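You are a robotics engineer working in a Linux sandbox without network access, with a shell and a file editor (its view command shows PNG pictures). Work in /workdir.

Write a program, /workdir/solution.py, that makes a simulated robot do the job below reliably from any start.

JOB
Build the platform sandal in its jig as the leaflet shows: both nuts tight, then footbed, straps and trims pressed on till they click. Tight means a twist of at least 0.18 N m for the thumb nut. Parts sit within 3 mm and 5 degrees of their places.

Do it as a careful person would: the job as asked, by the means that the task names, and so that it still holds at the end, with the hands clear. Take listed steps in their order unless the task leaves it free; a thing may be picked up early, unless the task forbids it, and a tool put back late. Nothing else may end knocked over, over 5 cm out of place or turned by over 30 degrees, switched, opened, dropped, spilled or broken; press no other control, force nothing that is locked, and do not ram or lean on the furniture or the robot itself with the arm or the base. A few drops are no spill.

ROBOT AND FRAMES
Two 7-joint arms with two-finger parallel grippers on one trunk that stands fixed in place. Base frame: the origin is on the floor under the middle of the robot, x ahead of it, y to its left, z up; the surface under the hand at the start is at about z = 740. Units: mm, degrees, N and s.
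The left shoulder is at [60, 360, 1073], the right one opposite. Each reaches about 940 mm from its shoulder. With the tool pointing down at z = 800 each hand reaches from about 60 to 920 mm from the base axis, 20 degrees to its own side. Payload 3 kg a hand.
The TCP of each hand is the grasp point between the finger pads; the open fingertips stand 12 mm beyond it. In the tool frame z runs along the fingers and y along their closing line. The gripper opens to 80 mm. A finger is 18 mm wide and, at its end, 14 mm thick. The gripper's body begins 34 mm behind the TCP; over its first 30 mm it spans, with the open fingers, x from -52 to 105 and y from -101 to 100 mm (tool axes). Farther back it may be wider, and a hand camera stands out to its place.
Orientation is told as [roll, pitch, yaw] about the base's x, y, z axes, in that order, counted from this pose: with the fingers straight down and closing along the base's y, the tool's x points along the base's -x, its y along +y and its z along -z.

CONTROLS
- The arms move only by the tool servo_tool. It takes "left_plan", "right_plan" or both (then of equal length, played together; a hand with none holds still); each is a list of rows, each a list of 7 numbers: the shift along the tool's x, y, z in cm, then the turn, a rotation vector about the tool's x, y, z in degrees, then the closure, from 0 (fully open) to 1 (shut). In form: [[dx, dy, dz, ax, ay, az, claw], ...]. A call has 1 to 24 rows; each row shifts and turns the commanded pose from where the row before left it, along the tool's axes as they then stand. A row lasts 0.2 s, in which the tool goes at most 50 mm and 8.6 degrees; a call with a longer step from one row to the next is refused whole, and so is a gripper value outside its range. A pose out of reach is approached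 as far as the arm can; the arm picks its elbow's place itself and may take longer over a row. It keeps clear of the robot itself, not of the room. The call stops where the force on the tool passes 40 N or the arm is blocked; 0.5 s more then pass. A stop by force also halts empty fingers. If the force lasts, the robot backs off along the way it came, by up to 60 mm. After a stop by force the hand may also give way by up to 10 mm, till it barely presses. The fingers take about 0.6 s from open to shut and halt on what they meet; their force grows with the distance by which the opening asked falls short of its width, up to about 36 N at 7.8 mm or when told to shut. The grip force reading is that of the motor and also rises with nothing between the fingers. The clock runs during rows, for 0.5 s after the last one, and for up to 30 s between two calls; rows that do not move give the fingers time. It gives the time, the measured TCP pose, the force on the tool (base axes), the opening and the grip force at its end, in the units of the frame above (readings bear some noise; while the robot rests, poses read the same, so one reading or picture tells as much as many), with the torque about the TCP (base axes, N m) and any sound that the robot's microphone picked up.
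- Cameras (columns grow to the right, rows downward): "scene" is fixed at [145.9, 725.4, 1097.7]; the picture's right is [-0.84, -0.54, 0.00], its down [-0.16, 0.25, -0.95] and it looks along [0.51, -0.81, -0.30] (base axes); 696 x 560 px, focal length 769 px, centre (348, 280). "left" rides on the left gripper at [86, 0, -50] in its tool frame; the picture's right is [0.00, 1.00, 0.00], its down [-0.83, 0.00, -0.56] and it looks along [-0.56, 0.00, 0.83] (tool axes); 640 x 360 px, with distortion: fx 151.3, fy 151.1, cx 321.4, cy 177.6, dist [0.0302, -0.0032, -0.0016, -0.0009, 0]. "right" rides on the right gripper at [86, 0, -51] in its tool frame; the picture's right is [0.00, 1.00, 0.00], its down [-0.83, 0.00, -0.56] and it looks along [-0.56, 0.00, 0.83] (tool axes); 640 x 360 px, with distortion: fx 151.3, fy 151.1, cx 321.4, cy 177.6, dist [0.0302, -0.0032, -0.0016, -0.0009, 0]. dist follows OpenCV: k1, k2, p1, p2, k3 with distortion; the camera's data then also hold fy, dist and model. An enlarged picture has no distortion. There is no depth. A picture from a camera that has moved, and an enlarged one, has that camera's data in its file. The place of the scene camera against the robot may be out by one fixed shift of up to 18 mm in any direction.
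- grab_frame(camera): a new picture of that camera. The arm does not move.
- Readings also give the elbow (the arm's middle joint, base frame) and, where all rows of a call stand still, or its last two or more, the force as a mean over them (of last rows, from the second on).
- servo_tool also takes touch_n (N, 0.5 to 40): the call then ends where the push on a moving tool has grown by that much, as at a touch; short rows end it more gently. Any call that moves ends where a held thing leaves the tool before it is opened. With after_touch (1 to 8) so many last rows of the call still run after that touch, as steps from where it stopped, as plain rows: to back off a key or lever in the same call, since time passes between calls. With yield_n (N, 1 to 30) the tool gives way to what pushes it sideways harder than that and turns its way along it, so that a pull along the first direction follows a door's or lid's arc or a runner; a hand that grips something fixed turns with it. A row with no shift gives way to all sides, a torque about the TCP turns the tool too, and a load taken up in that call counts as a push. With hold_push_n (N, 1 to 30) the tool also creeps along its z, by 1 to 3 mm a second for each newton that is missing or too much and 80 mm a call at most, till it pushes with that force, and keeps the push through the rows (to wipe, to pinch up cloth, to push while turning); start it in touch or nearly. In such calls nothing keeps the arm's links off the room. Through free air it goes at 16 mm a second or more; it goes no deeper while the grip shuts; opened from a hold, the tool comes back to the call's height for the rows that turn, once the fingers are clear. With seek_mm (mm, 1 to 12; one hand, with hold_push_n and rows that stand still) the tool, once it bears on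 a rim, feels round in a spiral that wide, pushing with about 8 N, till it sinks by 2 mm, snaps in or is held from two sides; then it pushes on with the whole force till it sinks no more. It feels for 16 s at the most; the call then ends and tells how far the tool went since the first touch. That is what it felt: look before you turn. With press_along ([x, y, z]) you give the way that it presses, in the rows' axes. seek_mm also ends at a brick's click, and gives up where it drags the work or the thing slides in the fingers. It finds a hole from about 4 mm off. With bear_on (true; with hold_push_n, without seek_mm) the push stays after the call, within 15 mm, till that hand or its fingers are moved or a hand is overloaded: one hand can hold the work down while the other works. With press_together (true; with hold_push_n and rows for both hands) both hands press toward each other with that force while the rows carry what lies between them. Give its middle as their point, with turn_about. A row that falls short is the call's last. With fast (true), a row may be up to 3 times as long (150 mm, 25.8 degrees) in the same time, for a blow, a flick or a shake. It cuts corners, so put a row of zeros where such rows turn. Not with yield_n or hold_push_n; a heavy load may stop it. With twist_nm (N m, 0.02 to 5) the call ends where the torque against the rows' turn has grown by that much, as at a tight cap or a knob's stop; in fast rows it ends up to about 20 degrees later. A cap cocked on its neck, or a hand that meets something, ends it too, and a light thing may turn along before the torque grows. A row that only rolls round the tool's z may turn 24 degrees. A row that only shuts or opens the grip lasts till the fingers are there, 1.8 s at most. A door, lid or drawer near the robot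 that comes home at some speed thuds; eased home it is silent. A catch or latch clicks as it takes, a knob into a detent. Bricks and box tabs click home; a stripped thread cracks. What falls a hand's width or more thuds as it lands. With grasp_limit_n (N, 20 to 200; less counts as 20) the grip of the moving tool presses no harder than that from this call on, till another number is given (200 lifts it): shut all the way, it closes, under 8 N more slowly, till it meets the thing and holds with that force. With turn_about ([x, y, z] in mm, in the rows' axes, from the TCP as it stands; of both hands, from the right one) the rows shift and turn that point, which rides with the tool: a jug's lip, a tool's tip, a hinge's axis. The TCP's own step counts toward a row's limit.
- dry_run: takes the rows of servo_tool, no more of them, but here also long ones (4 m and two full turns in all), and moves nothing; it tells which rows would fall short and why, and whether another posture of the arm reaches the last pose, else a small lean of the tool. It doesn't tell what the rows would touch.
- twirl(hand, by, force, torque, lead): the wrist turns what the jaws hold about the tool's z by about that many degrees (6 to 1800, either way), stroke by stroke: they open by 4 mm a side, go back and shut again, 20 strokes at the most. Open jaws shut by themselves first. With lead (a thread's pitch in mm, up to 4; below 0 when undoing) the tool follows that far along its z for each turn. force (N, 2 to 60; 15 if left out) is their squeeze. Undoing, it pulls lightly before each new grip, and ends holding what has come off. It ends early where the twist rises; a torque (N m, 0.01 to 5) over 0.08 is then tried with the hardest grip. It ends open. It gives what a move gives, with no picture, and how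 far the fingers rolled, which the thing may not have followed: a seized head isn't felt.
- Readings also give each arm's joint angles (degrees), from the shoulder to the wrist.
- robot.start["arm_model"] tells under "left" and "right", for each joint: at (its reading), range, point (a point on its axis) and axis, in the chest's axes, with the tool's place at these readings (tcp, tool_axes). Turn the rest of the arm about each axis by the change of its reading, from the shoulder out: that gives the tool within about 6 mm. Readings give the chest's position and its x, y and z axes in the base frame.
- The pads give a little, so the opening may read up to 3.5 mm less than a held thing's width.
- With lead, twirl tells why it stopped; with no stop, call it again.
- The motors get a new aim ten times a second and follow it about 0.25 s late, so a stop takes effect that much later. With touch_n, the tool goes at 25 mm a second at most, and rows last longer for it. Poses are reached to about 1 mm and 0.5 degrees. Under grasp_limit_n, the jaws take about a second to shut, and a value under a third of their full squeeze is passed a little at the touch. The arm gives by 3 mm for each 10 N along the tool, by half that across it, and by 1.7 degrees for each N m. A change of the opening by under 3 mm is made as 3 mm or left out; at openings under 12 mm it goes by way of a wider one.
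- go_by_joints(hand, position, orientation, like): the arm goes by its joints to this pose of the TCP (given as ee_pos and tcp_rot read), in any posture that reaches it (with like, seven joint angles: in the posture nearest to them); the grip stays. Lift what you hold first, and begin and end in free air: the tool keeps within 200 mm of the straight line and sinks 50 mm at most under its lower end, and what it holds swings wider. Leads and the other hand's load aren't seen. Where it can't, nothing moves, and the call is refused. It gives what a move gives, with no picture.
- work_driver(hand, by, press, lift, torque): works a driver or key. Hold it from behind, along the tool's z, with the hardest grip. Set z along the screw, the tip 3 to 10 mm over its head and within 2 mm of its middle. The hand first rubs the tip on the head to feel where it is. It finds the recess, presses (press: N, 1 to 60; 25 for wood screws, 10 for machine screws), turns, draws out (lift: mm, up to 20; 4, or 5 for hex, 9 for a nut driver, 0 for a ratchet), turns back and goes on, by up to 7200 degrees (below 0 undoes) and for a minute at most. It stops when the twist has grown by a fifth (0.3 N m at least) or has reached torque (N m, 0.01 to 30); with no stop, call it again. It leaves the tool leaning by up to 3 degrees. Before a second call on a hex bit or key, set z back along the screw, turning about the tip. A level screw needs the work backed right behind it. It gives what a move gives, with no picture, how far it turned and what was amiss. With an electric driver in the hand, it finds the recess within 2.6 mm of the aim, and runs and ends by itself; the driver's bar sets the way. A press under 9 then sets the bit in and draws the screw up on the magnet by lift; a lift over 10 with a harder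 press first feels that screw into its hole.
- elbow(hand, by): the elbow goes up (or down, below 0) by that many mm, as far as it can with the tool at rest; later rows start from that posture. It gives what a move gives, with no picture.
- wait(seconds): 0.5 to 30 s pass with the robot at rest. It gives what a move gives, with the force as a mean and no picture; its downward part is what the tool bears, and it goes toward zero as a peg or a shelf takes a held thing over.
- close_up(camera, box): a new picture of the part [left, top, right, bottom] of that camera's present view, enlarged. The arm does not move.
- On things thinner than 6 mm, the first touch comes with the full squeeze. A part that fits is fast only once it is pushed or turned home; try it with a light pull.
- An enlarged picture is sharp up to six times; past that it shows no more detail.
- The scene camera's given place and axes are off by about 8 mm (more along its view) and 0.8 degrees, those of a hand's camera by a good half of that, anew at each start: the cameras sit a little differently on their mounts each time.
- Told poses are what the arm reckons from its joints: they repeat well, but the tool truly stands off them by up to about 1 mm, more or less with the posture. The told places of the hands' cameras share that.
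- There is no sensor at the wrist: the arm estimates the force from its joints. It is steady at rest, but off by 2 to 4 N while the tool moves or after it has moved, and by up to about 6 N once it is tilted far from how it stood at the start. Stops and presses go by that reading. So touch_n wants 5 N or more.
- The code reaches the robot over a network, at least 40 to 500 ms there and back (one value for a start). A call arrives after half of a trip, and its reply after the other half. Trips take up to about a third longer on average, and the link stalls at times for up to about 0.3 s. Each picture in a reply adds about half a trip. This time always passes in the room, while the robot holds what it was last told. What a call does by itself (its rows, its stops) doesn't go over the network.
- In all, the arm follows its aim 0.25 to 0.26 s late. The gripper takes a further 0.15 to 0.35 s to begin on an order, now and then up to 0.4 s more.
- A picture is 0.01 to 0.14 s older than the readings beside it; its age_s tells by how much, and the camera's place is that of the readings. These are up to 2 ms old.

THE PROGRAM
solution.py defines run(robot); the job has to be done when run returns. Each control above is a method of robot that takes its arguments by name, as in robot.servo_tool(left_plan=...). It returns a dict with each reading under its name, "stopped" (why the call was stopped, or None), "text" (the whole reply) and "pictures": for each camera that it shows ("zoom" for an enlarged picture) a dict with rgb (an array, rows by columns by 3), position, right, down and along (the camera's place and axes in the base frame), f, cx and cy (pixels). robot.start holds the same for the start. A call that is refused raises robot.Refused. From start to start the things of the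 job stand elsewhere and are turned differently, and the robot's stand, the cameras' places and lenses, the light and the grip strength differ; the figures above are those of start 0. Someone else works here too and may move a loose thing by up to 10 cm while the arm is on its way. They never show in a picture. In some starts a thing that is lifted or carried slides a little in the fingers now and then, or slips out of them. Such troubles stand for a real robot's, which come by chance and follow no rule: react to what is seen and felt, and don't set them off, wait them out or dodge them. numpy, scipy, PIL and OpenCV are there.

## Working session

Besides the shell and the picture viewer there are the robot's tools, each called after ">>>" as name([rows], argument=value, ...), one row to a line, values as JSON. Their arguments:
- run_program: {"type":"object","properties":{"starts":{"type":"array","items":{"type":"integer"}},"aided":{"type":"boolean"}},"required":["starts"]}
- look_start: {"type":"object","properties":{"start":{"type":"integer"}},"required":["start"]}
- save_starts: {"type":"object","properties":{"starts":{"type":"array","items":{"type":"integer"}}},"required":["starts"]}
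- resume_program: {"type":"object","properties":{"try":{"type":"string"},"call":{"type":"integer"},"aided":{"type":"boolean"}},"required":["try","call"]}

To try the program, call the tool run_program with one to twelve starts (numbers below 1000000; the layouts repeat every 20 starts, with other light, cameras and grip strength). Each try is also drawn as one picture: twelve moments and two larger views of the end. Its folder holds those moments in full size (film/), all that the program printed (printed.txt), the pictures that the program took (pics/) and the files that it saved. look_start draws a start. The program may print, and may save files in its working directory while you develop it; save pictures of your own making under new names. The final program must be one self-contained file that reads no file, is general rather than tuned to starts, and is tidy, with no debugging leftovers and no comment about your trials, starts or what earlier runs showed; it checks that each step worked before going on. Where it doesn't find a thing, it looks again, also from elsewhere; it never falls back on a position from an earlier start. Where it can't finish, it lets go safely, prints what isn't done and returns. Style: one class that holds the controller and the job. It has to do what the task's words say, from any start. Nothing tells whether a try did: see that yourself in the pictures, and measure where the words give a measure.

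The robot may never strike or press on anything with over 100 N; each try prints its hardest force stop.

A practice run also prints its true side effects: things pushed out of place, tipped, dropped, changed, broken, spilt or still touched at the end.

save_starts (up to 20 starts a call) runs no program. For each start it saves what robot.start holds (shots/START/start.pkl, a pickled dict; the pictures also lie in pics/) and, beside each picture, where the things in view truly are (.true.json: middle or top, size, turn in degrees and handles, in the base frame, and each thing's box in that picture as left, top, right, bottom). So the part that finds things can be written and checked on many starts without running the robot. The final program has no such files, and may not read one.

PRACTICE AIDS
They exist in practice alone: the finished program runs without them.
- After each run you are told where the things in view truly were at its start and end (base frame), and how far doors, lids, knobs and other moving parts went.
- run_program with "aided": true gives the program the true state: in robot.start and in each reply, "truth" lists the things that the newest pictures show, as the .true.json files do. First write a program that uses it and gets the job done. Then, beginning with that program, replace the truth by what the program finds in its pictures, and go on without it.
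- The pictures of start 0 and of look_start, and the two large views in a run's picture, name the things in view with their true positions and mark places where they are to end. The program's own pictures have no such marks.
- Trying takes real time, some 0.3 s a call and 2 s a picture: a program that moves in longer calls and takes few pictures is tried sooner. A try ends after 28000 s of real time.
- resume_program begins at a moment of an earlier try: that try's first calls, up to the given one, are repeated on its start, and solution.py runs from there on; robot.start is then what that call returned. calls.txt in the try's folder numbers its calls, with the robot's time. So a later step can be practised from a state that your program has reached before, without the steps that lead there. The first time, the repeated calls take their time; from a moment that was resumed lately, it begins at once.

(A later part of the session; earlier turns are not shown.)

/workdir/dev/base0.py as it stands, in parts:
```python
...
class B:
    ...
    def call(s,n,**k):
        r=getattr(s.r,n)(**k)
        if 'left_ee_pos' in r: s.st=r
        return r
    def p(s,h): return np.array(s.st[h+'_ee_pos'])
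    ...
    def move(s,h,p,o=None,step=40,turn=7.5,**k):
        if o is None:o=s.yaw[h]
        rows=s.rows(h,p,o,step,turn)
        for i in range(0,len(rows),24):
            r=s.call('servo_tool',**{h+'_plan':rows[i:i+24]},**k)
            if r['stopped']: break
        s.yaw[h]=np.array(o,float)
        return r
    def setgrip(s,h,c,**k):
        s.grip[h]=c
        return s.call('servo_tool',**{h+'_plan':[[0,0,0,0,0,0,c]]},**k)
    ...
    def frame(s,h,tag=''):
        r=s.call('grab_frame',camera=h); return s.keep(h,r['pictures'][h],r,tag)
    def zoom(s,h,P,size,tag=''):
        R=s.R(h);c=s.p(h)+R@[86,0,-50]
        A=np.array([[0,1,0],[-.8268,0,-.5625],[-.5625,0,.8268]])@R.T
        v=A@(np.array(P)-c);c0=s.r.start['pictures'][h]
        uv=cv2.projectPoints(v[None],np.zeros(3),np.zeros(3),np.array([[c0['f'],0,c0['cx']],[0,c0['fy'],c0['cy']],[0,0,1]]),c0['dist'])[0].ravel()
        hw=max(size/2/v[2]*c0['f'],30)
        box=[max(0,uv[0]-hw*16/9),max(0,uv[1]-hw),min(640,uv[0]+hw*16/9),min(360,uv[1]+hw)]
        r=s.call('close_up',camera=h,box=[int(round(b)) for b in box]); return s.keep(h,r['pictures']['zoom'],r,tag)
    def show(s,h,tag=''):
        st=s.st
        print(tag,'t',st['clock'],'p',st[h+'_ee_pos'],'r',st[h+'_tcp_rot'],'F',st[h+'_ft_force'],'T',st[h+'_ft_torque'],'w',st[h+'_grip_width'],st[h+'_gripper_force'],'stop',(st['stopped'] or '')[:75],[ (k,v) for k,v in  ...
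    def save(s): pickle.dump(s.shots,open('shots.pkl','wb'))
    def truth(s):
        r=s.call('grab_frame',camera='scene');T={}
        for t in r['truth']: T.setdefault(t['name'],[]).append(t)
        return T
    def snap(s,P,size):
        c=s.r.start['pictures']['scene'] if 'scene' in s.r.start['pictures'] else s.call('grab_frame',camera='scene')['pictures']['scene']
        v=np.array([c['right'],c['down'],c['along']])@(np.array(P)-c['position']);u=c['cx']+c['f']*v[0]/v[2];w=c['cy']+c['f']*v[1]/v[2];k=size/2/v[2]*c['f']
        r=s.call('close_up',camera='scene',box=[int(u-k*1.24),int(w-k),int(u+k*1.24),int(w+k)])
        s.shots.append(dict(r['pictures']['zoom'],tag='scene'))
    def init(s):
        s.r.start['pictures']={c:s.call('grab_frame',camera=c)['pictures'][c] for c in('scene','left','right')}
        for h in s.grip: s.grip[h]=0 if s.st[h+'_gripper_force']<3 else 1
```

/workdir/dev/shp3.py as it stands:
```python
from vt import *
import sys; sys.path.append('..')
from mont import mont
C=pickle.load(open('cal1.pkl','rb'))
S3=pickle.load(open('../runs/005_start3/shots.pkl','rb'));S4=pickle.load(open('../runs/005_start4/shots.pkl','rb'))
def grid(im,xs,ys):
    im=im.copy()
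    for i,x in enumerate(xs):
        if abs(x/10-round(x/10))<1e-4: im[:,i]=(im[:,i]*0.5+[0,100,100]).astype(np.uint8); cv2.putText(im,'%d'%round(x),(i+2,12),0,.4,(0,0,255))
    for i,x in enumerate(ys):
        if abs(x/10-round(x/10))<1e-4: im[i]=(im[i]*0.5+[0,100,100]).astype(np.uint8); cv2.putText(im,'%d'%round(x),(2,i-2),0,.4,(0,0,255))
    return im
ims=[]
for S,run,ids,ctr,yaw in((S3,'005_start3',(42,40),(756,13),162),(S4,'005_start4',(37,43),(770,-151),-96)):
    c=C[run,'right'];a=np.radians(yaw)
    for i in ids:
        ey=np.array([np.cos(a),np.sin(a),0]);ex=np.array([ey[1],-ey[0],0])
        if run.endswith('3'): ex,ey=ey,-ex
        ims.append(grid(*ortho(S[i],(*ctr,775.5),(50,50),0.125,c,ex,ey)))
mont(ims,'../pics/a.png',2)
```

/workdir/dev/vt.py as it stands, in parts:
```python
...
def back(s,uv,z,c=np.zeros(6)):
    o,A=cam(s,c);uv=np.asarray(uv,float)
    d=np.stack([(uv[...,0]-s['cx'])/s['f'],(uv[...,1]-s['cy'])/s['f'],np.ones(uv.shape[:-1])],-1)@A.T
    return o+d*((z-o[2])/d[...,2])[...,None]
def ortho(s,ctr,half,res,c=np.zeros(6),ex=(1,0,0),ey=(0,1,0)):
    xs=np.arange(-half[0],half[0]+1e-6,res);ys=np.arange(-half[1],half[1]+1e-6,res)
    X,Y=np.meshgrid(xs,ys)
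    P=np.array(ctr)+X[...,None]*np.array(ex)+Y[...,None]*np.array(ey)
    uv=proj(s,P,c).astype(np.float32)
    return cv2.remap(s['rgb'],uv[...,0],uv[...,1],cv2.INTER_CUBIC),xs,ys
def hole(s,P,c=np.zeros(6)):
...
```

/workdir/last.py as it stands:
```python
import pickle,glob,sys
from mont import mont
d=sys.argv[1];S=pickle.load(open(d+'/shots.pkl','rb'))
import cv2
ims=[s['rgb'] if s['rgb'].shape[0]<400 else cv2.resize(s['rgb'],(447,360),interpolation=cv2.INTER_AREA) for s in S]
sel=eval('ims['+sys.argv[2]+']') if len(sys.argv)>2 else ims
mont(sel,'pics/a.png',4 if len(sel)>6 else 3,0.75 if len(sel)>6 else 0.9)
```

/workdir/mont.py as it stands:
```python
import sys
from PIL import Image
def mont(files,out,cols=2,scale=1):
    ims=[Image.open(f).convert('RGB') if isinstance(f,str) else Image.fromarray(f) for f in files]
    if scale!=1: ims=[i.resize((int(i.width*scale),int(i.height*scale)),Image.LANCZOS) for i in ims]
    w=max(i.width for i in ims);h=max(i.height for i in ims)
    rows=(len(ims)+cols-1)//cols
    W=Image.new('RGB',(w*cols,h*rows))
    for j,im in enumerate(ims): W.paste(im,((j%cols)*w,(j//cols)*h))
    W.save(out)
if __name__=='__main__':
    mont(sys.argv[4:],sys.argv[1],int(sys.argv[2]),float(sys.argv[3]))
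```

View /workdir/pics/a.png

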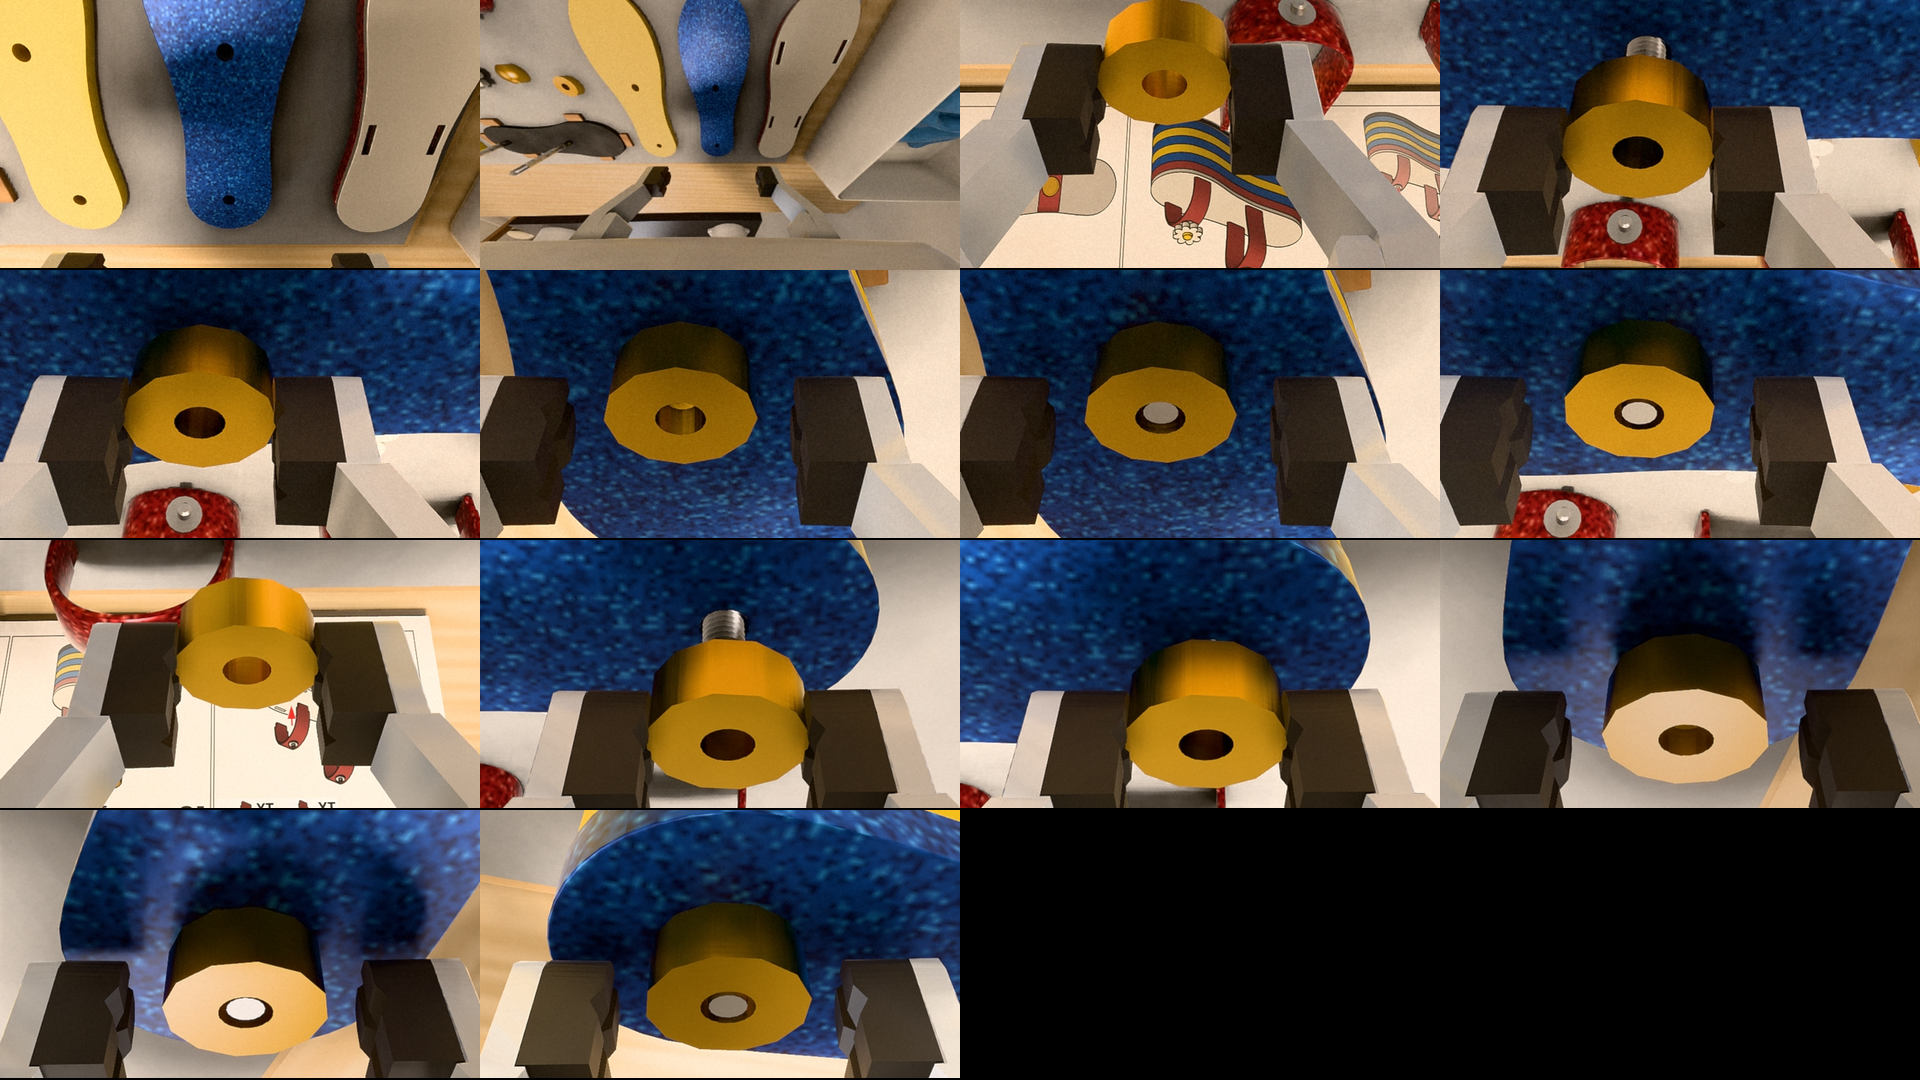

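```bash
cd /workdir/dev; cat > shp4.py <<'E'
from vt import *
import sys; sys.path.append('..')
from mont import mont
from shp3 import grid
S=pickle.load(open('../runs/004_start0/shots.pkl','rb'))
L=np.array([655,-260,762.]);obs=[]
for s in S[1:4]:
    for k,x in enumerate((-82,22)):
        r=hole(s,L+[x,0,0])
        if r is not None: obs.append((s,L+[x,0,0],r[0]))
f=least_squares(lambda c:np.r_[np.concatenate([(back(s,uv,762,c)-H)[:2] for s,H,uv in obs]),c[:3]/50,c[3:]/4],np.zeros(6));c=f.x;print(c,len(obs),f.fun)
ims=[grid(*ortho(S[i],(655,-480,766),(115,45),0.125,c)) for i in (4,)]
ims.append(np.hstack([grid(*ortho(S[i],P,(25,25),0.125,c)) for i,P in ((12,(690,-170,760)),(13,(690,-52,763)),(14,(646,-154,760)),(9,(580,-102,828)))]))
mont(ims,'../pics/a.png',1)
E
python3 shp4.py
```

```text
[ 0.23 -0.71 -2.79 -0.56 -0.68 -0.26] 5 [-0.97  1.06 -0.59  0.1  -0.69  0.27 -0.64  1.27  0.06  1.07  0.   -0.01 -0.06 -0.14 -0.17 -0.07]
```

View /workdir/pics/a.png

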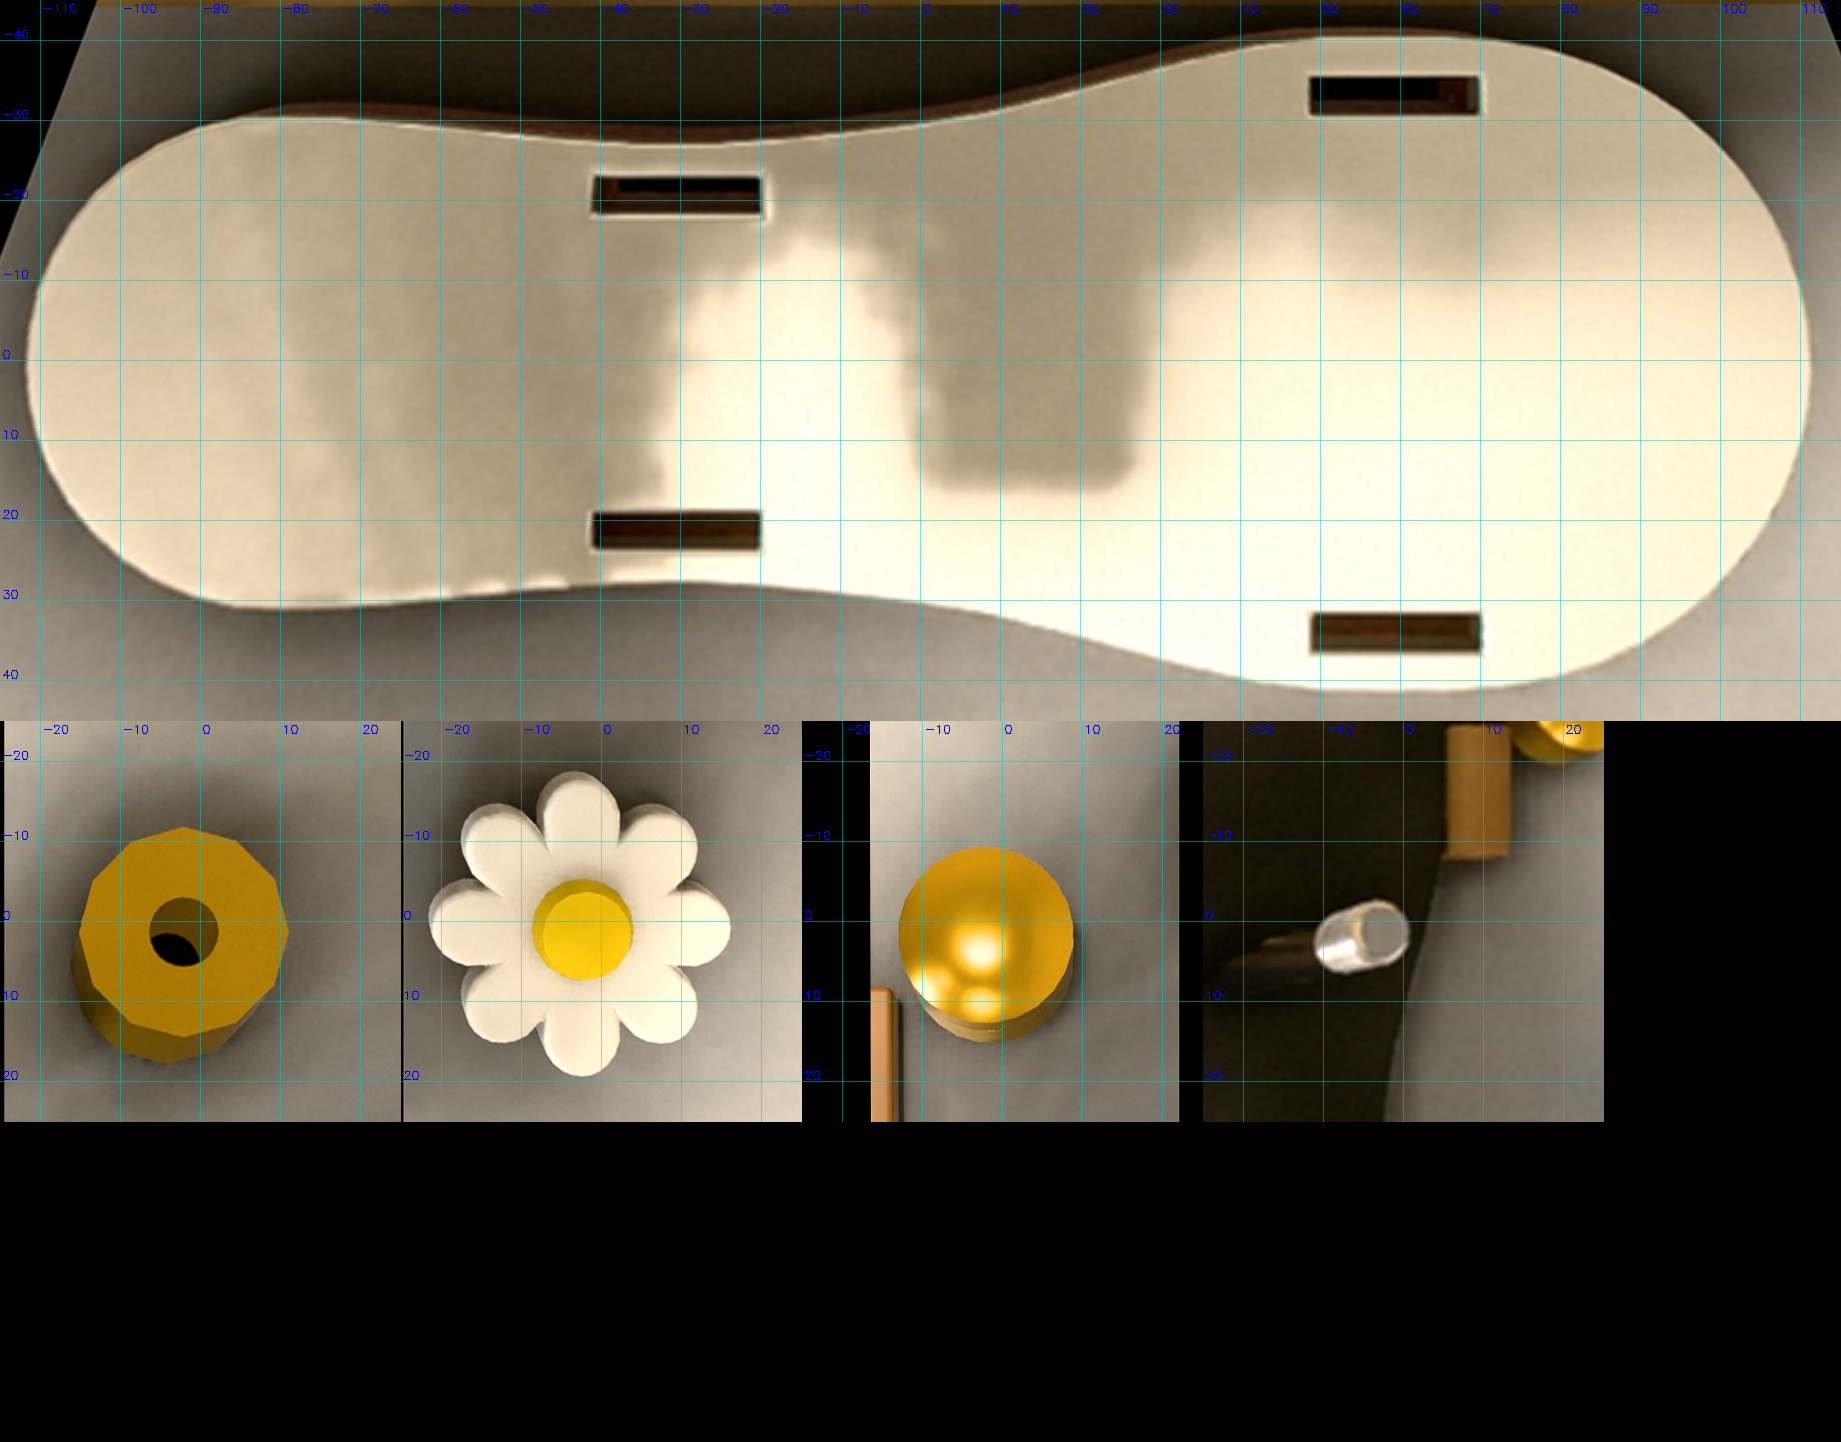

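```bash
cd /workdir; cat dev/base0.py - > solution.py <<'E'
def run(robot):
    b=B(robot);t0=time.time();b.init()
    def tr(*ns):
        T=b.truth()
        for n in ns: print('   TRUE',n,[(t['centre'],t['yaw'],t['tilt']) for t in T.get(n,[])])
        return T
    T=tr('sandal footbed','laundry tub');print(T.get('laundry tub'))
    o=np.array([580,-30,0.]);h='right'
    try:
        F=o+[75+8,-400+10,0]
        b.grip[h]=0.1
        b.move(h,F+[0,0,900],[-90,-12,0]);b.frame(h)
        b.move(h,F+[0,0,790]);b.move(h,F+[0,0,770],step=3,touch_n=5);b.show(h,'touch')
        R=b.R(h);d=R.T@[0,1.5,0]
        b.call('servo_tool',right_plan=[[0,0,0,0,0,0,.1]]*3+[[*map(float,d),0,0,0,.1]]*6,hold_push_n=6,press_along=[float(x) for x in R.T@[0,0,-1]]);b.show(h,'drag')
        b.move(h,b.p(h)+[0,0,90])
        T=tr('sandal footbed');f=T['sandal footbed'][0];a=np.radians(f['yaw'])
        L=np.array([*f['centre'][:2],0])-30*np.array([np.cos(a),np.sin(a),0])
        b.grip[h]=0.05
        b.move(h,L+[0,0,880],[180+f['yaw'],0,0]);b.move(h,L+[0,0,765],step=20);b.setgrip(h,1);b.show(h,'grip')
        b.move(h,L+[0,0,870]);P=o+[0,30,0]
        b.move(h,P+[0,0,870],[90,0,0]);b.move(h,P+[0,0,850]);b.frame(h)
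        b.move(h,P+[0,0,828],step=2,touch_n=5);b.show(h,'touch');tr('sandal footbed')
        for f in (10,18,26):
            b.call('servo_tool',right_plan=[[0,0,0,0,0,0,1]]*8,hold_push_n=f);b.show(h,'press');tr('sandal footbed')
        b.snap(o+[0,0,820],200)
        b.setgrip(h,0.1);b.move(h,P+[0,0,930]);b.frame(h);T=tr('sandal footbed','toe strap')
        fb=np.array([*T['sandal footbed'][0]['centre'][:2],0])
        L=np.array([*T['toe strap'][0]['centre'][:2],0]);b.grip[h]=0
        b.move(h,L+[-20,0,900],[0,0,-15]);b.move(h,L+[0,0,830]);b.move(h,L+[0,0,777],step=10);b.setgrip(h,1);b.show(h,'grip strap')
        b.zoom(h,b.p(h),90)
        b.move(h,L+[0,0,900]);b.zoom(h,b.p(h),90)
        P=fb+[0,-60,0]
        b.move(h,P+[0,0,900],[90,15,0]);b.move(h,P+[0,0,868]);b.zoom(h,b.p(h)-[0,0,10],90)
        b.move(h,P+[0,0,850],step=1.5,touch_n=5);b.show(h,'touch');b.zoom(h,b.p(h)-[0,0,10],90);tr('toe strap')
        for f in (8,14,22):
            b.call('servo_tool',right_plan=[[0,0,0,0,0,0,1]]*8,hold_push_n=f,press_along=[float(x) for x in b.R(h).T@[0,0,-1]]);b.show(h,'press');tr('toe strap')
        b.snap(o+[0,0,840],200)
        b.setgrip(h,0);b.move(h,P+[0,0,940]);T=tr('toe strap','daisy trim')
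        P=np.array([*T['toe strap'][0]['centre'][:2],0]);L=np.array([*T['daisy trim'][0]['centre'][:2],0]);b.grip[h]=0.3
        b.move(h,L+[0,0,940],[180,0,0]);b.move(h,L+[0,0,766],step=25);b.setgrip(h,1);b.show(h,'grip daisy')
        b.move(h,L+[0,0,930]);b.zoom(h,b.p(h),50)
        b.move(h,P+[0,0,930],[90,0,0]);b.move(h,P+[0,0,905]);b.zoom(h,b.p(h)-[0,0,10],60)
        b.move(h,P+[0,0,885],step=1.5,touch_n=5);b.show(h,'touch');tr('daisy trim')
        for f in (8,14,22):
            b.call('servo_tool',right_plan=[[0,0,0,0,0,0,1]]*8,hold_push_n=f);b.show(h,'press');tr('daisy trim')
        b.snap(o+[0,0,860],200)
        b.setgrip(h,0.2);b.move(h,P+[0,0,960]);b.move(h,[480,-330,960],[0,0,0]);tr('daisy trim')
    finally:
        b.save();print(time.time()-t0)
E
```

```text
(no output)
```

>>> resume_program(try="007_start10", call=99, aided=true)

```text
start 10: the program ran to its end; ended at 558 s after 76 calls; force stops 0; side effects: none; picture: runs/008_start10/film.png
truly, at the start (base frame, mm): platform layer middle [655.0, 260.0, 756.0], turned 0.0 degrees; platform layer middle [655.0, -210.0, 756.0], turned 0.0 degrees; platform layer middle [655.0, -320.0, 756.0], turned 0.0 degrees; platform layer middle [655.0, 150.0, 756.0], turned 0.0 degrees; platform layer middle [655.0, 370.0, 756.0], turned 0.0 degrees; thumb nut middle [697.0, 66.0, 755.0], turned 99.0 degrees; thumb nut middle [676.0, -117.0, 755.0], turned 0.0 degrees; sandal footbed middle [655.0, -430.0, 758.0], turned 0.0 degrees; toe strap middle [763.0, 28.0, 778.0], turned 0.0 degrees; instep strap middle [782.0, -74.0, 763.0], turned -7.0 degrees; daisy trim middle [690.0, -2.0, 758.0], turned 90.0 degrees; strap button middle [690.0, -58.0, 757.0], turned 90.0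 degrees; napkin middle [640.0, 561.0, 756.0], its own corners [[776.0, 560.0, 741.0], [677.0, 520.0, 742.0], [550.0, 622.0, 741.0], [656.0, 683.0, 741.0]], 31% lying open; sandal outsole middle [580.0, -30.0, 789.0], turned -90.0 degrees; sandal project board middle [655.0, -30.0, 748.0], turned -90.0 degrees
truly, at the end (base frame, mm): platform layer middle [581.0, -31.0, 788.0], turned -90.0 degrees; platform layer middle [580.0, -31.0, 776.0], turned -90.0 degrees; platform layer middle [579.0, -30.0, 764.0], turned -90.0 degrees; platform layer middle [580.0, -31.0, 800.0], turned -90.0 degrees; platform layer middle [581.0, -30.0, 812.0], turned -90.0 degrees; thumb nut middle [580.0, 52.0, 823.0], turned 85.0 degrees; thumb nut middle [580.0, -52.0, 823.0], turned -10.0 degrees; sandal footbed middle [580.0, -30.0, 827.0], turned -90.0 degrees; toe strap middle [579.0, -90.0, 854.0], turned 89.0 degrees; instep strap middle [782.0, -74.0, 763.0], turned -15.0 degrees; daisy trim middle [579.0, -90.0, 886.0], turned 0.0 degrees; strap button middle [690.0, -58.0, 757.0], turned 90.0 degrees; napkin middle [640.0, 561.0, 756.0], its own corners [[776.0, 560.0, 741.0], [677.0, 520.0, 742.0], [550.0, 622.0, 741.0], [656.0, 683.0, 741.0]], 31% lying open; sandal outsole middle [580.0, -30.0, 789.0], turned -90.0 degrees; sandal project board middle [655.0, -30.0, 748.0], turned -90.0 degrees; laundry tub middle [670.0, -642.0, 785.0], turned 0.0 degrees
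.0, 0)]
press t 490.2 p [580.8, -0.0, 833.7] r [-0.1, 0.4, 89.8] F [-3.8, -0.2, 17.2] T [-0.12, 0.1, -0.1] w 55.5 32.3 stop  []
   TRUE sandal footbed [([580.0, -30.0, 828.0], -91.0, 0)]
press t 492.8 p [580.2, 0.0, 832.9] r [-0.1, 0.2, 89.8] F [-9.3, -4.8, 25.7] T [0.21, 0.17, -0.12] w 55.5 31.7 stop  [('heard', 'snap')]
   TRUE sandal footbed [([580.0, -30.0, 827.0], -91.0, 0)]
   TRUE sandal footbed [([580.0, -31.0, 827.0], -91.0, 0)]
   TRUE toe strap [([763.0, 28.0, 778.0], 0.0, 0)]
grip strap t 505.4 p [763.0, 28.7, 777.0] r [0.2, -14.9, 0.2] F [-0.6, 2.5, -0.7] T [-0.19, -0.05, 0.04] w 69.0 31.7 stop  []
touch t 515.1 p [579.6, -90.7, 853.6] r [-0.1, -15.1, 89.7] F [-0.6, 1.2, 0.4] T [-0.12, -0.08, 0.25] w 69.0 32.2 stop stopped in row 13 (right hand): the force on the tool changed by as much as []
   TRUE toe strap [([579.0, -91.0, 855.0], 89.0, 1)]
press t 517.9 p [579.7, -90.5, 853.3] r [-0.1, -15.1, 89.7] F [-2.5, 0.5, 7.1] T [-0.15, -0.01, 0.27] w 69.0 31.9 stop  []
   TRUE toe strap [([580.0, -90.0, 855.0], 89.0, 1)]
press t 520.4 p [579.8, -90.4, 853.2] r [-0.2, -15.1, 89.8] F [-4.6, -0.4, 13.7] T [-0.16, 0.03, 0.28] w 69.0 31.6 stop  []
   TRUE toe strap [([580.0, -90.0, 855.0], 89.0, 1)]
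press t 523.0 p [579.6, -90.4, 852.3] r [0.3, -15.1, 89.7] F [-8.8, -3.4, 21.8] T [-0.12, 0.36, 0.34] w 69.0 32.0 stop  [('heard', 'snap')]
   TRUE toe strap [([579.0, -90.0, 854.0], 89.0, 0)]
   TRUE toe strap [([579.0, -90.0, 854.0], 89.0, 0)]
   TRUE daisy trim [([690.0, -2.0, 758.0], 90.0, 0)]
grip daisy t 534.2 p [689.8, -1.8, 765.9] r [0.0, 0.0, -179.9] F [-1.2, 1.2, 0.7] T [-0.09, 0.09, 0.15] w 36.8 32.2 stop  []
touch t 543.0 p [579.0, -90.0, 894.5] r [0.0, 0.0, 89.9] F [-0.1, 1.1, 1.3] T [0.11, 0.02, 0.18] w 36.8 32.3 stop stopped in row 10 (right hand): the force on the tool changed by as much as []
   TRUE daisy trim [([579.0, -90.0, 887.0], 0.0, 0)]
press t 545.5 p [579.1, -89.9, 894.2] r [-0.2, 0.0, 89.9] F [0.6, 1.2, 7.0] T [0.07, 0.11, 0.15] w 36.8 32.6 stop  []
   TRUE daisy trim [([579.0, -90.0, 887.0], 0.0, 1)]
press t 548.1 p [579.5, -90.1, 893.2] r [-0.1, 0.0, 89.9] F [-2.4, -0.6, 13.2] T [0.06, 0.1, 0.18] w 36.8 31.9 stop  [('heard', 'snap')]
   TRUE daisy trim [([579.0, -90.0, 885.0], 0.0, 1)]
press t 550.6 p [579.6, -90.1, 893.1] r [-0.3, -0.1, 89.9] F [-5.5, -2.0, 23.5] T [0.05, 0.13, 0.16] w 36.8 32.2 stop  []
   TRUE daisy trim [([580.0, -90.0, 885.0], 0.0, 0)]
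   TRUE daisy trim [([579.0, -90.0, 886.0], 0.0, 0)]
154.5554642677307
```

```bash
cd /workdir; d=$(ls -d runs/* | tail -1); cut -c1-330 $d/printed.txt | head -26; tail -1 $d/calls.txt; python3 last.py $d
```

```text
   TRUE sandal footbed [([655.0, -430.0, 758.0], 0.0, 0)]
   TRUE laundry tub [([670.0, -642.0, 785.0], 0.0, 0)]
[{'name': 'laundry tub', 'centre': [670.0, -642.0, 785.0], 'size': [320.0, 260.0, 90.0], 'yaw': 0.0, 'tilt': 0, 'foot_top_z': [740.0, 830.0]}]
touch t 459.9 p [663.0, -420.3, 780.1] r [0.2, -11.9, -89.6] F [0.1, 0.1, 2.4] T [0.1, 0.02, 0.04] w 72.5 0.1 stop stopped in row 5 (right hand): the force on the tool changed by as much as  []
drag t 462.4 p [663.2, -330.8, 779.4] r [0.4, -11.9, -89.8] F [-0.3, -2.1, 5.4] T [-0.05, -0.28, 0.07] w 72.5 0.2 stop  []
   TRUE sandal footbed [([658.0, -361.0, 758.0], 5.0, 0)]
grip t 476.3 p [628.0, -362.5, 764.4] r [0.0, 0.3, -174.9] F [0.3, 0.0, 0.5] T [-0.11, 0.17, 0.17] w 55.5 32.4 stop  []
touch t 485.1 p [580.5, -0.4, 834.0] r [0.0, 0.3, 89.9] F [-0.8, 0.5, 0.5] T [0.06, -0.09, 0.02] w 55.5 32.5 stop stopped in row 12 (right hand): the force on the tool changed by as much as []
   TRUE sandal footbed [([580.0, -31.0, 828.0], -90.0, 0)]
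press t 487.7 p [580.7, -0.0, 833.9] r [0.0, 0.3, 89.9] F [-2.7, -0.7, 8.8] T [-0.02, -0.01, -0.04] w 55.5 32.0 stop  []
   TRUE sandal footbed [([580.0, -30.0, 828.0], -91.0, 0)]
press t 490.2 p [580.8, -0.0, 833.7] r [-0.1, 0.4, 89.8] F [-3.8, -0.2, 17.2] T [-0.12, 0.1, -0.1] w 55.5 32.3 stop  []
   TRUE sandal footbed [([580.0, -30.0, 828.0], -91.0, 0)]
press t 492.8 p [580.2, 0.0, 832.9] r [-0.1, 0.2, 89.8] F [-9.3, -4.8, 25.7] T [0.21, 0.17, -0.12] w 55.5 31.7 stop  [('heard', 'snap')]
   TRUE sandal footbed [([580.0, -30.0, 827.0], -91.0, 0)]
   TRUE sandal footbed [([580.0, -31.0, 827.0], -91.0, 0)]
   TRUE toe strap [([763.0, 28.0, 778.0], 0.0, 0)]
grip strap t 505.4 p [763.0, 28.7, 777.0] r [0.2, -14.9, 0.2] F [-0.6, 2.5, -0.7] T [-0.19, -0.05, 0.04] w 69.0 31.7 stop  []
touch t 515.1 p [579.6, -90.7, 853.6] r [-0.1, -15.1, 89.7] F [-0.6, 1.2, 0.4] T [-0.12, -0.08, 0.25] w 69.0 32.2 stop stopped in row 13 (right hand): the force on the tool changed by as much as []
   TRUE toe strap [([579.0, -91.0, 855.0], 89.0, 1)]
press t 517.9 p [579.7, -90.5, 853.3] r [-0.1, -15.1, 89.7] F [-2.5, 0.5, 7.1] T [-0.15, -0.01, 0.27] w 69.0 31.9 stop  []
   TRUE toe strap [([580.0, -90.0, 855.0], 89.0, 1)]
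press t 520.4 p [579.8, -90.4, 853.2] r [-0.2, -15.1, 89.8] F [-4.6, -0.4, 13.7] T [-0.16, 0.03, 0.28] w 69.0 31.6 stop  []
   TRUE toe strap [([580.0, -90.0, 855.0], 89.0, 1)]
press t 523.0 p [579.6, -90.4, 852.3] r [0.3, -15.1, 89.7] F [-8.8, -3.4, 21.8] T [-0.12, 0.36, 0.34] w 69.0 32.0 stop  [('heard', 'snap')]
   TRUE toe strap [([579.0, -90.0, 854.0], 89.0, 0)]
175 557.6 s grab_frame
```

View /workdir/pics/a.png

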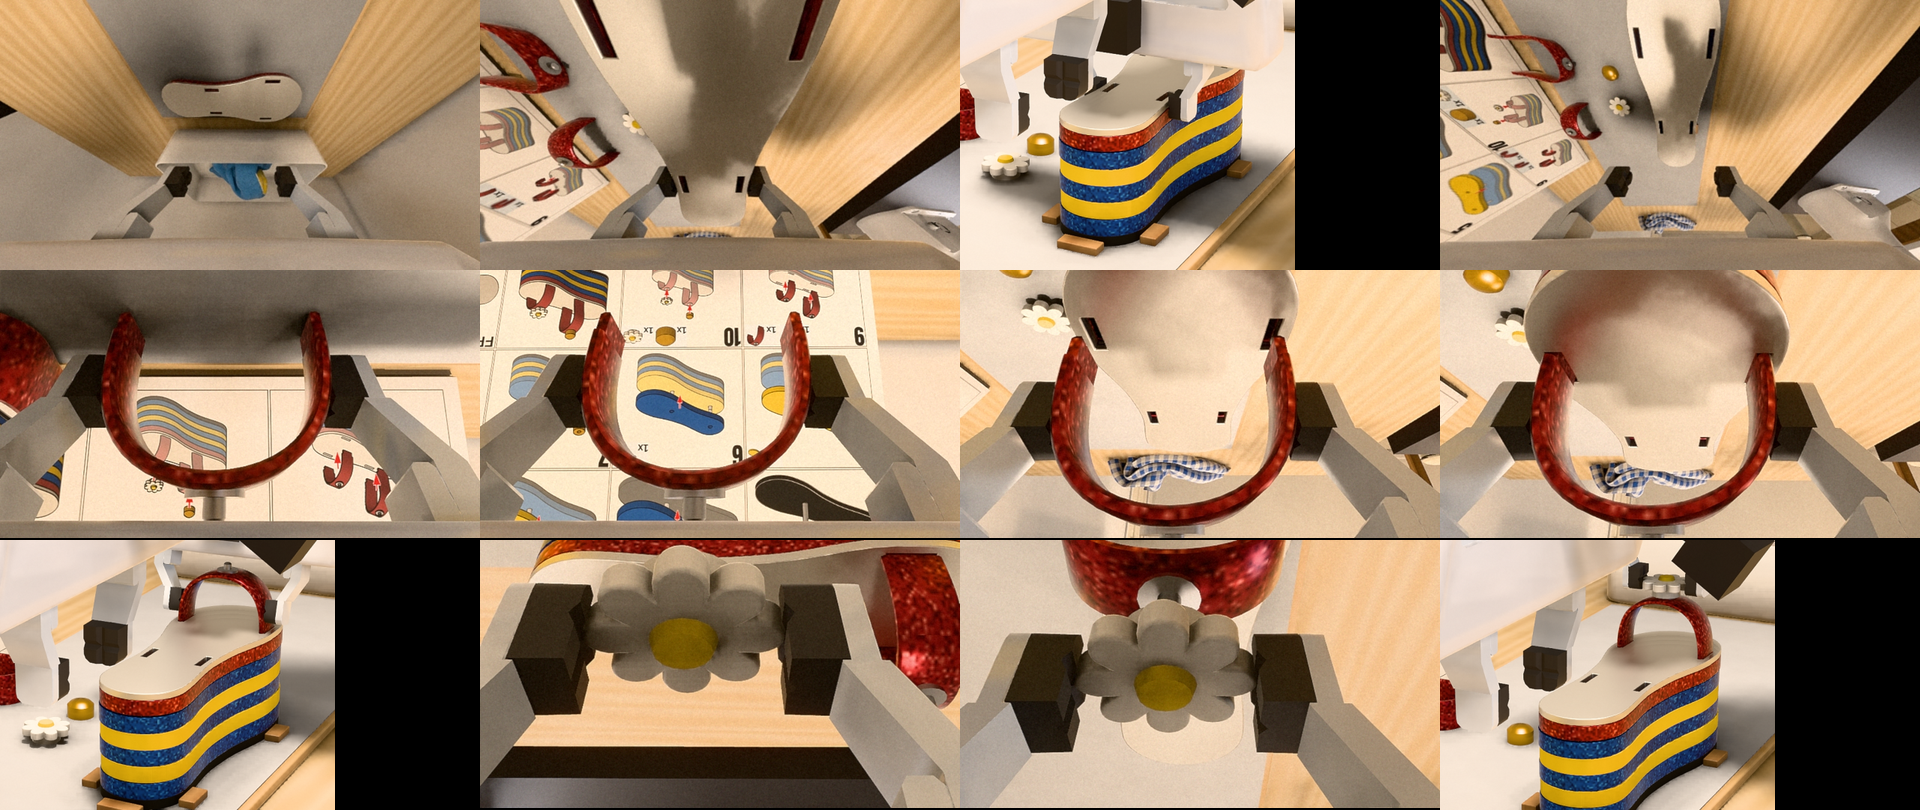

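```bash
cd /workdir; cat dev/base0.py - > solution.py <<'E'
def run(robot):
    b=B(robot);t0=time.time();b.init()
    def tr(*ns):
        T=b.truth()
        for n in ns: print('   TRUE',n,[(t['centre'],t['yaw'],t['tilt']) for t in T.get(n,[])])
        return T
    o=np.array([580,-30,0.]);h='right'
    P=o+[0,-22,0];b.grip[h]=0.5
    b.move(h,P+[0,0,900],[60,0,0]);b.move(h,P+[0,0,850])
    for i in range(6):
        b.move(h,P+[0,0,850-i*.5]);print('jit',b.p(h)-P,b.st[h+'_tcp_rot'])
    for i in range(6):
        b.call('servo_tool',right_plan=[[0.03,0,0,0,0,0,.5]]);print('rel',b.p(h)-P,b.st[h+'_tcp_rot'])
    for i in range(3):
        b.call('servo_tool',right_plan=[[0,0,0,0,0,0,.5]]);print('zero',b.p(h)-P,b.st[h+'_tcp_rot'])
    for i in range(3):
        b.call('servo_tool',right_plan=[[0,0,0.2,0,0,0,.5]]*2);print('dn',b.p(h)-P,b.st[h+'_tcp_rot'])
    b.move(h,P+[0,0,832],step=5)
    tr('thumb nut','sandal outsole')
    for tq in (0.25,0.3,0.36,0.45,0.55,0.7,0.9):
        r=b.call('twirl',hand=h,by=90,force=15,torque=tq,lead=1.25);b.show(h,'twirl %.2f'%tq);tr('thumb nut','sandal outsole')
    print(time.time()-t0)
E
```

```text
(no output)
```

>>> resume_program(try="007_start10", call=99, aided=true)

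```text
start 10: the program ran to its end; ended at 600 s after 39 calls; force stops 0; side effects: none; picture: runs/009_start10/film.png
truly, at the start (base frame, mm): platform layer middle [655.0, 260.0, 756.0], turned 0.0 degrees; platform layer middle [655.0, -210.0, 756.0], turned 0.0 degrees; platform layer middle [655.0, -320.0, 756.0], turned 0.0 degrees; platform layer middle [655.0, 150.0, 756.0], turned 0.0 degrees; platform layer middle [655.0, 370.0, 756.0], turned 0.0 degrees; thumb nut middle [697.0, 66.0, 755.0], turned 99.0 degrees; thumb nut middle [676.0, -117.0, 755.0], turned 0.0 degrees; sandal footbed middle [655.0, -430.0, 758.0], turned 0.0 degrees; toe strap middle [763.0, 28.0, 778.0], turned 0.0 degrees; instep strap middle [782.0, -74.0, 763.0], turned -7.0 degrees; daisy trim middle [690.0, -2.0, 758.0], turned 90.0 degrees; strap button middle [690.0, -58.0, 757.0], turned 90.0 degrees; napkin middle [640.0, 561.0, 756.0], its own corners [[776.0, 560.0, 741.0], [677.0, 520.0, 742.0], [550.0, 622.0, 741.0], [656.0, 683.0, 741.0]], 31% lying open; sandal outsole middle [580.0, -30.0, 789.0], turned -90.0 degrees; sandal project board middle [655.0, -30.0, 748.0], turned -90.0 degrees
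truly, at the end (base frame, mm): platform layer middle [580.0, -31.0, 788.0], turned -91.0 degrees; platform layer middle [580.0, -31.0, 776.0], turned -90.0 degrees; platform layer middle [579.0, -29.0, 764.0], turned -91.0 degrees; platform layer middle [580.0, -31.0, 800.0], turned -90.0 degrees; platform layer middle [580.0, -30.0, 812.0], turned -91.0 degrees; thumb nut middle [581.0, 52.0, 823.0], turned 85.0 degrees; thumb nut middle [580.0, -52.0, 823.0], turned -21.0 degrees; sandal footbed middle [655.0, -430.0, 758.0], turned 0.0 degrees; toe strap middle [763.0, 28.0, 778.0], turned 0.0 degrees; instep strap middle [782.0, -74.0, 763.0], turned -15.0 degrees; daisy trim middle [690.0, -2.0, 758.0], turned 90.0 degrees; strap button middle [690.0, -58.0, 757.0], turned 90.0 degrees; sandal outsole middle [580.0, -30.0, 789.0], turned -91.0 degrees; sandal project board middle [655.0, -30.0, 748.0], turned -90.0 degrees; sandal leaflet middle [925.0, -48.0, 873.0], turned -90.0 degrees; napkin middle [640.0, 561.0, 756.0], its own corners [[776.0, 560.0, 741.0], [677.0, 520.0, 742.0], [550.0, 622.0, 741.0], [656.0, 683.0, 741.0]], 31% lying open
9.6]
dn [-8.000e-01 -1.200e+00  8.397e+02] [0.0, 0.1, 59.6]
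dn [-8.000e-01 -1.400e+00  8.359e+02] [0.0, 0.1, 59.6]
   TRUE thumb nut [([580.0, 53.0, 823.0], 85.0, 0), ([579.0, -51.0, 823.0], -11.0, 0)]
   TRUE sandal outsole [([580.0, -29.0, 789.0], -90.0, 0)]
twirl 0.25 t 487.1 p [579.3, -52.0, 831.8] r [0.0, 0.0, 50.0] F [-1.0, 0.2, 0.1] T [0.03, -0.03, 0.14] w 37.8 0.0 stop the twist at the wrist rose to the torque asked for [('fingers rolled', 2.0), ('strokes', 2)]
   TRUE thumb nut [([581.0, 53.0, 823.0], 85.0, 0), ([580.0, -51.0, 823.0], -17.0, 0)]
   TRUE sandal outsole [([580.0, -29.0, 789.0], -91.0, 0)]
twirl 0.30 t 504.1 p [579.3, -51.0, 831.7] r [0.0, -0.2, -40.9] F [0.0, 0.7, 0.4] T [-0.21, 0.12, -0.06] w 37.8 0.0 stop  [('fingers rolled', 90.0), ('strokes', 3)]
   TRUE thumb nut [([581.0, 53.0, 823.0], 85.0, 0), ([580.0, -51.0, 823.0], -19.0, 0)]
   TRUE sandal outsole [([580.0, -29.0, 789.0], -90.0, 0)]
twirl 0.36 t 520.6 p [579.5, -51.4, 832.3] r [0.0, 0.1, -70.4] F [-0.2, -0.2, 0.4] T [0.05, 0.12, 0.12] w 37.2 0.0 stop  [('fingers rolled', 90.0), ('strokes', 2)]
   TRUE thumb nut [([581.0, 52.0, 823.0], 85.0, 0), ([580.0, -52.0, 823.0], -20.0, 0)]
   TRUE sandal outsole [([580.0, -30.0, 789.0], -91.0, 0)]
twirl 0.45 t 536.8 p [579.7, -51.5, 832.5] r [0.0, 0.3, -100.1] F [-0.5, 1.1, 0.4] T [-0.05, 0.04, 0.09] w 40.0 0.1 stop  [('fingers rolled', 90.0), ('strokes', 2)]
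   TRUE thumb nut [([581.0, 52.0, 823.0], 85.0, 0), ([580.0, -52.0, 823.0], -20.0, 0)]
   TRUE sandal outsole [([580.0, -30.0, 789.0], -91.0, 0)]
twirl 0.55 t 560.6 p [579.6, -52.2, 833.0] r [0.2, 0.0, -70.2] F [-1.0, -0.6, 0.6] T [0.08, 0.08, 0.03] w 39.2 0.1 stop  [('fingers rolled', 90.0), ('strokes', 2)]
   TRUE thumb nut [([581.0, 52.0, 823.0], 85.0, 0), ([580.0, -52.0, 823.0], -20.0, 0)]
   TRUE sandal outsole [([580.0, -30.0, 789.0], -91.0, 0)]
twirl 0.70 t 576.5 p [579.7, -52.2, 832.9] r [0.0, 0.1, -99.7] F [-1.1, 0.4, -0.3] T [0.08, 0.08, 0.08] w 40.0 0.1 stop  [('fingers rolled', 90.0), ('strokes', 2)]
   TRUE thumb nut [([581.0, 52.0, 823.0], 85.0, 0), ([580.0, -52.0, 823.0], -20.0, 0)]
   TRUE sandal outsole [([580.0, -30.0, 789.0], -91.0, 0)]
twirl 0.90 t 599.9 p [579.8, -52.1, 832.8] r [0.0, 0.3, -69.9] F [0.2, 2.0, 0.3] T [-0.16, 0.12, 0.07] w 39.2 0.1 stop  [('fingers rolled', 90.0), ('strokes', 2)]
   TRUE thumb nut [([581.0, 52.0, 823.0], 85.0, 0), ([580.0, -52.0, 823.0], -21.0, 0)]
   TRUE sandal outsole [([580.0, -30.0, 789.0], -91.0, 0)]
246.34835505485535
```

```bash
cd /workdir; d=$(ls -d runs/* | tail -1); cut -c1-330 $d/printed.txt | head -22
```

```text
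jit [ 4.00e-01 -6.00e-01  8.49e+02] [0.0, 0.1, 60.1]
jit [1.000e-01 4.000e-01 8.502e+02] [0.0, 0.1, 60.1]
jit [-2.000e-01 -9.000e-01  8.484e+02] [-0.3, -0.3, 60.1]
jit [-4.000e-01 -1.000e-01  8.483e+02] [0.4, -0.2, 60.1]
jit [3.000e-01 8.000e-01 8.485e+02] [0.0, 0.1, 60.1]
jit [-7.000e-01  3.000e-01  8.474e+02] [0.0, 0.1, 60.1]
rel [-4.000e-01 -2.000e-01  8.475e+02] [0.0, 0.1, 59.6]
rel [-4.000e-01  0.000e+00  8.475e+02] [0.0, 0.1, 59.6]
rel [-4.000e-01  0.000e+00  8.475e+02] [0.0, 0.1, 59.6]
rel [ -0.9  -1.5 847.6] [0.0, 0.1, 59.6]
rel [ -0.9  -1.5 847.5] [0.0, 0.1, 59.6]
rel [ -0.9  -1.5 847.5] [0.0, 0.1, 59.6]
zero [ -0.9  -1.5 847.5] [0.0, 0.1, 59.6]
zero [ -0.9  -1.5 847.5] [0.0, 0.1, 59.6]
zero [ -0.9  -1.5 847.5] [0.0, 0.1, 59.6]
dn [ -0.9  -1.4 843.7] [0.0, 0.1, 59.6]
dn [-8.000e-01 -1.200e+00  8.397e+02] [0.0, 0.1, 59.6]
dn [-8.000e-01 -1.400e+00  8.359e+02] [0.0, 0.1, 59.6]
   TRUE thumb nut [([580.0, 53.0, 823.0], 85.0, 0), ([579.0, -51.0, 823.0], -11.0, 0)]
   TRUE sandal outsole [([580.0, -29.0, 789.0], -90.0, 0)]
twirl 0.25 t 487.1 p [579.3, -52.0, 831.8] r [0.0, 0.0, 50.0] F [-1.0, 0.2, 0.1] T [0.03, -0.03, 0.14] w 37.8 0.0 stop the twist at the wrist rose to the torque asked for [('fingers rolled', 2.0), ('strokes', 2)]
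   TRUE thumb nut [([581.0, 53.0, 823.0], 85.0, 0), ([580.0, -51.0, 823.0], -17.0, 0)]
```

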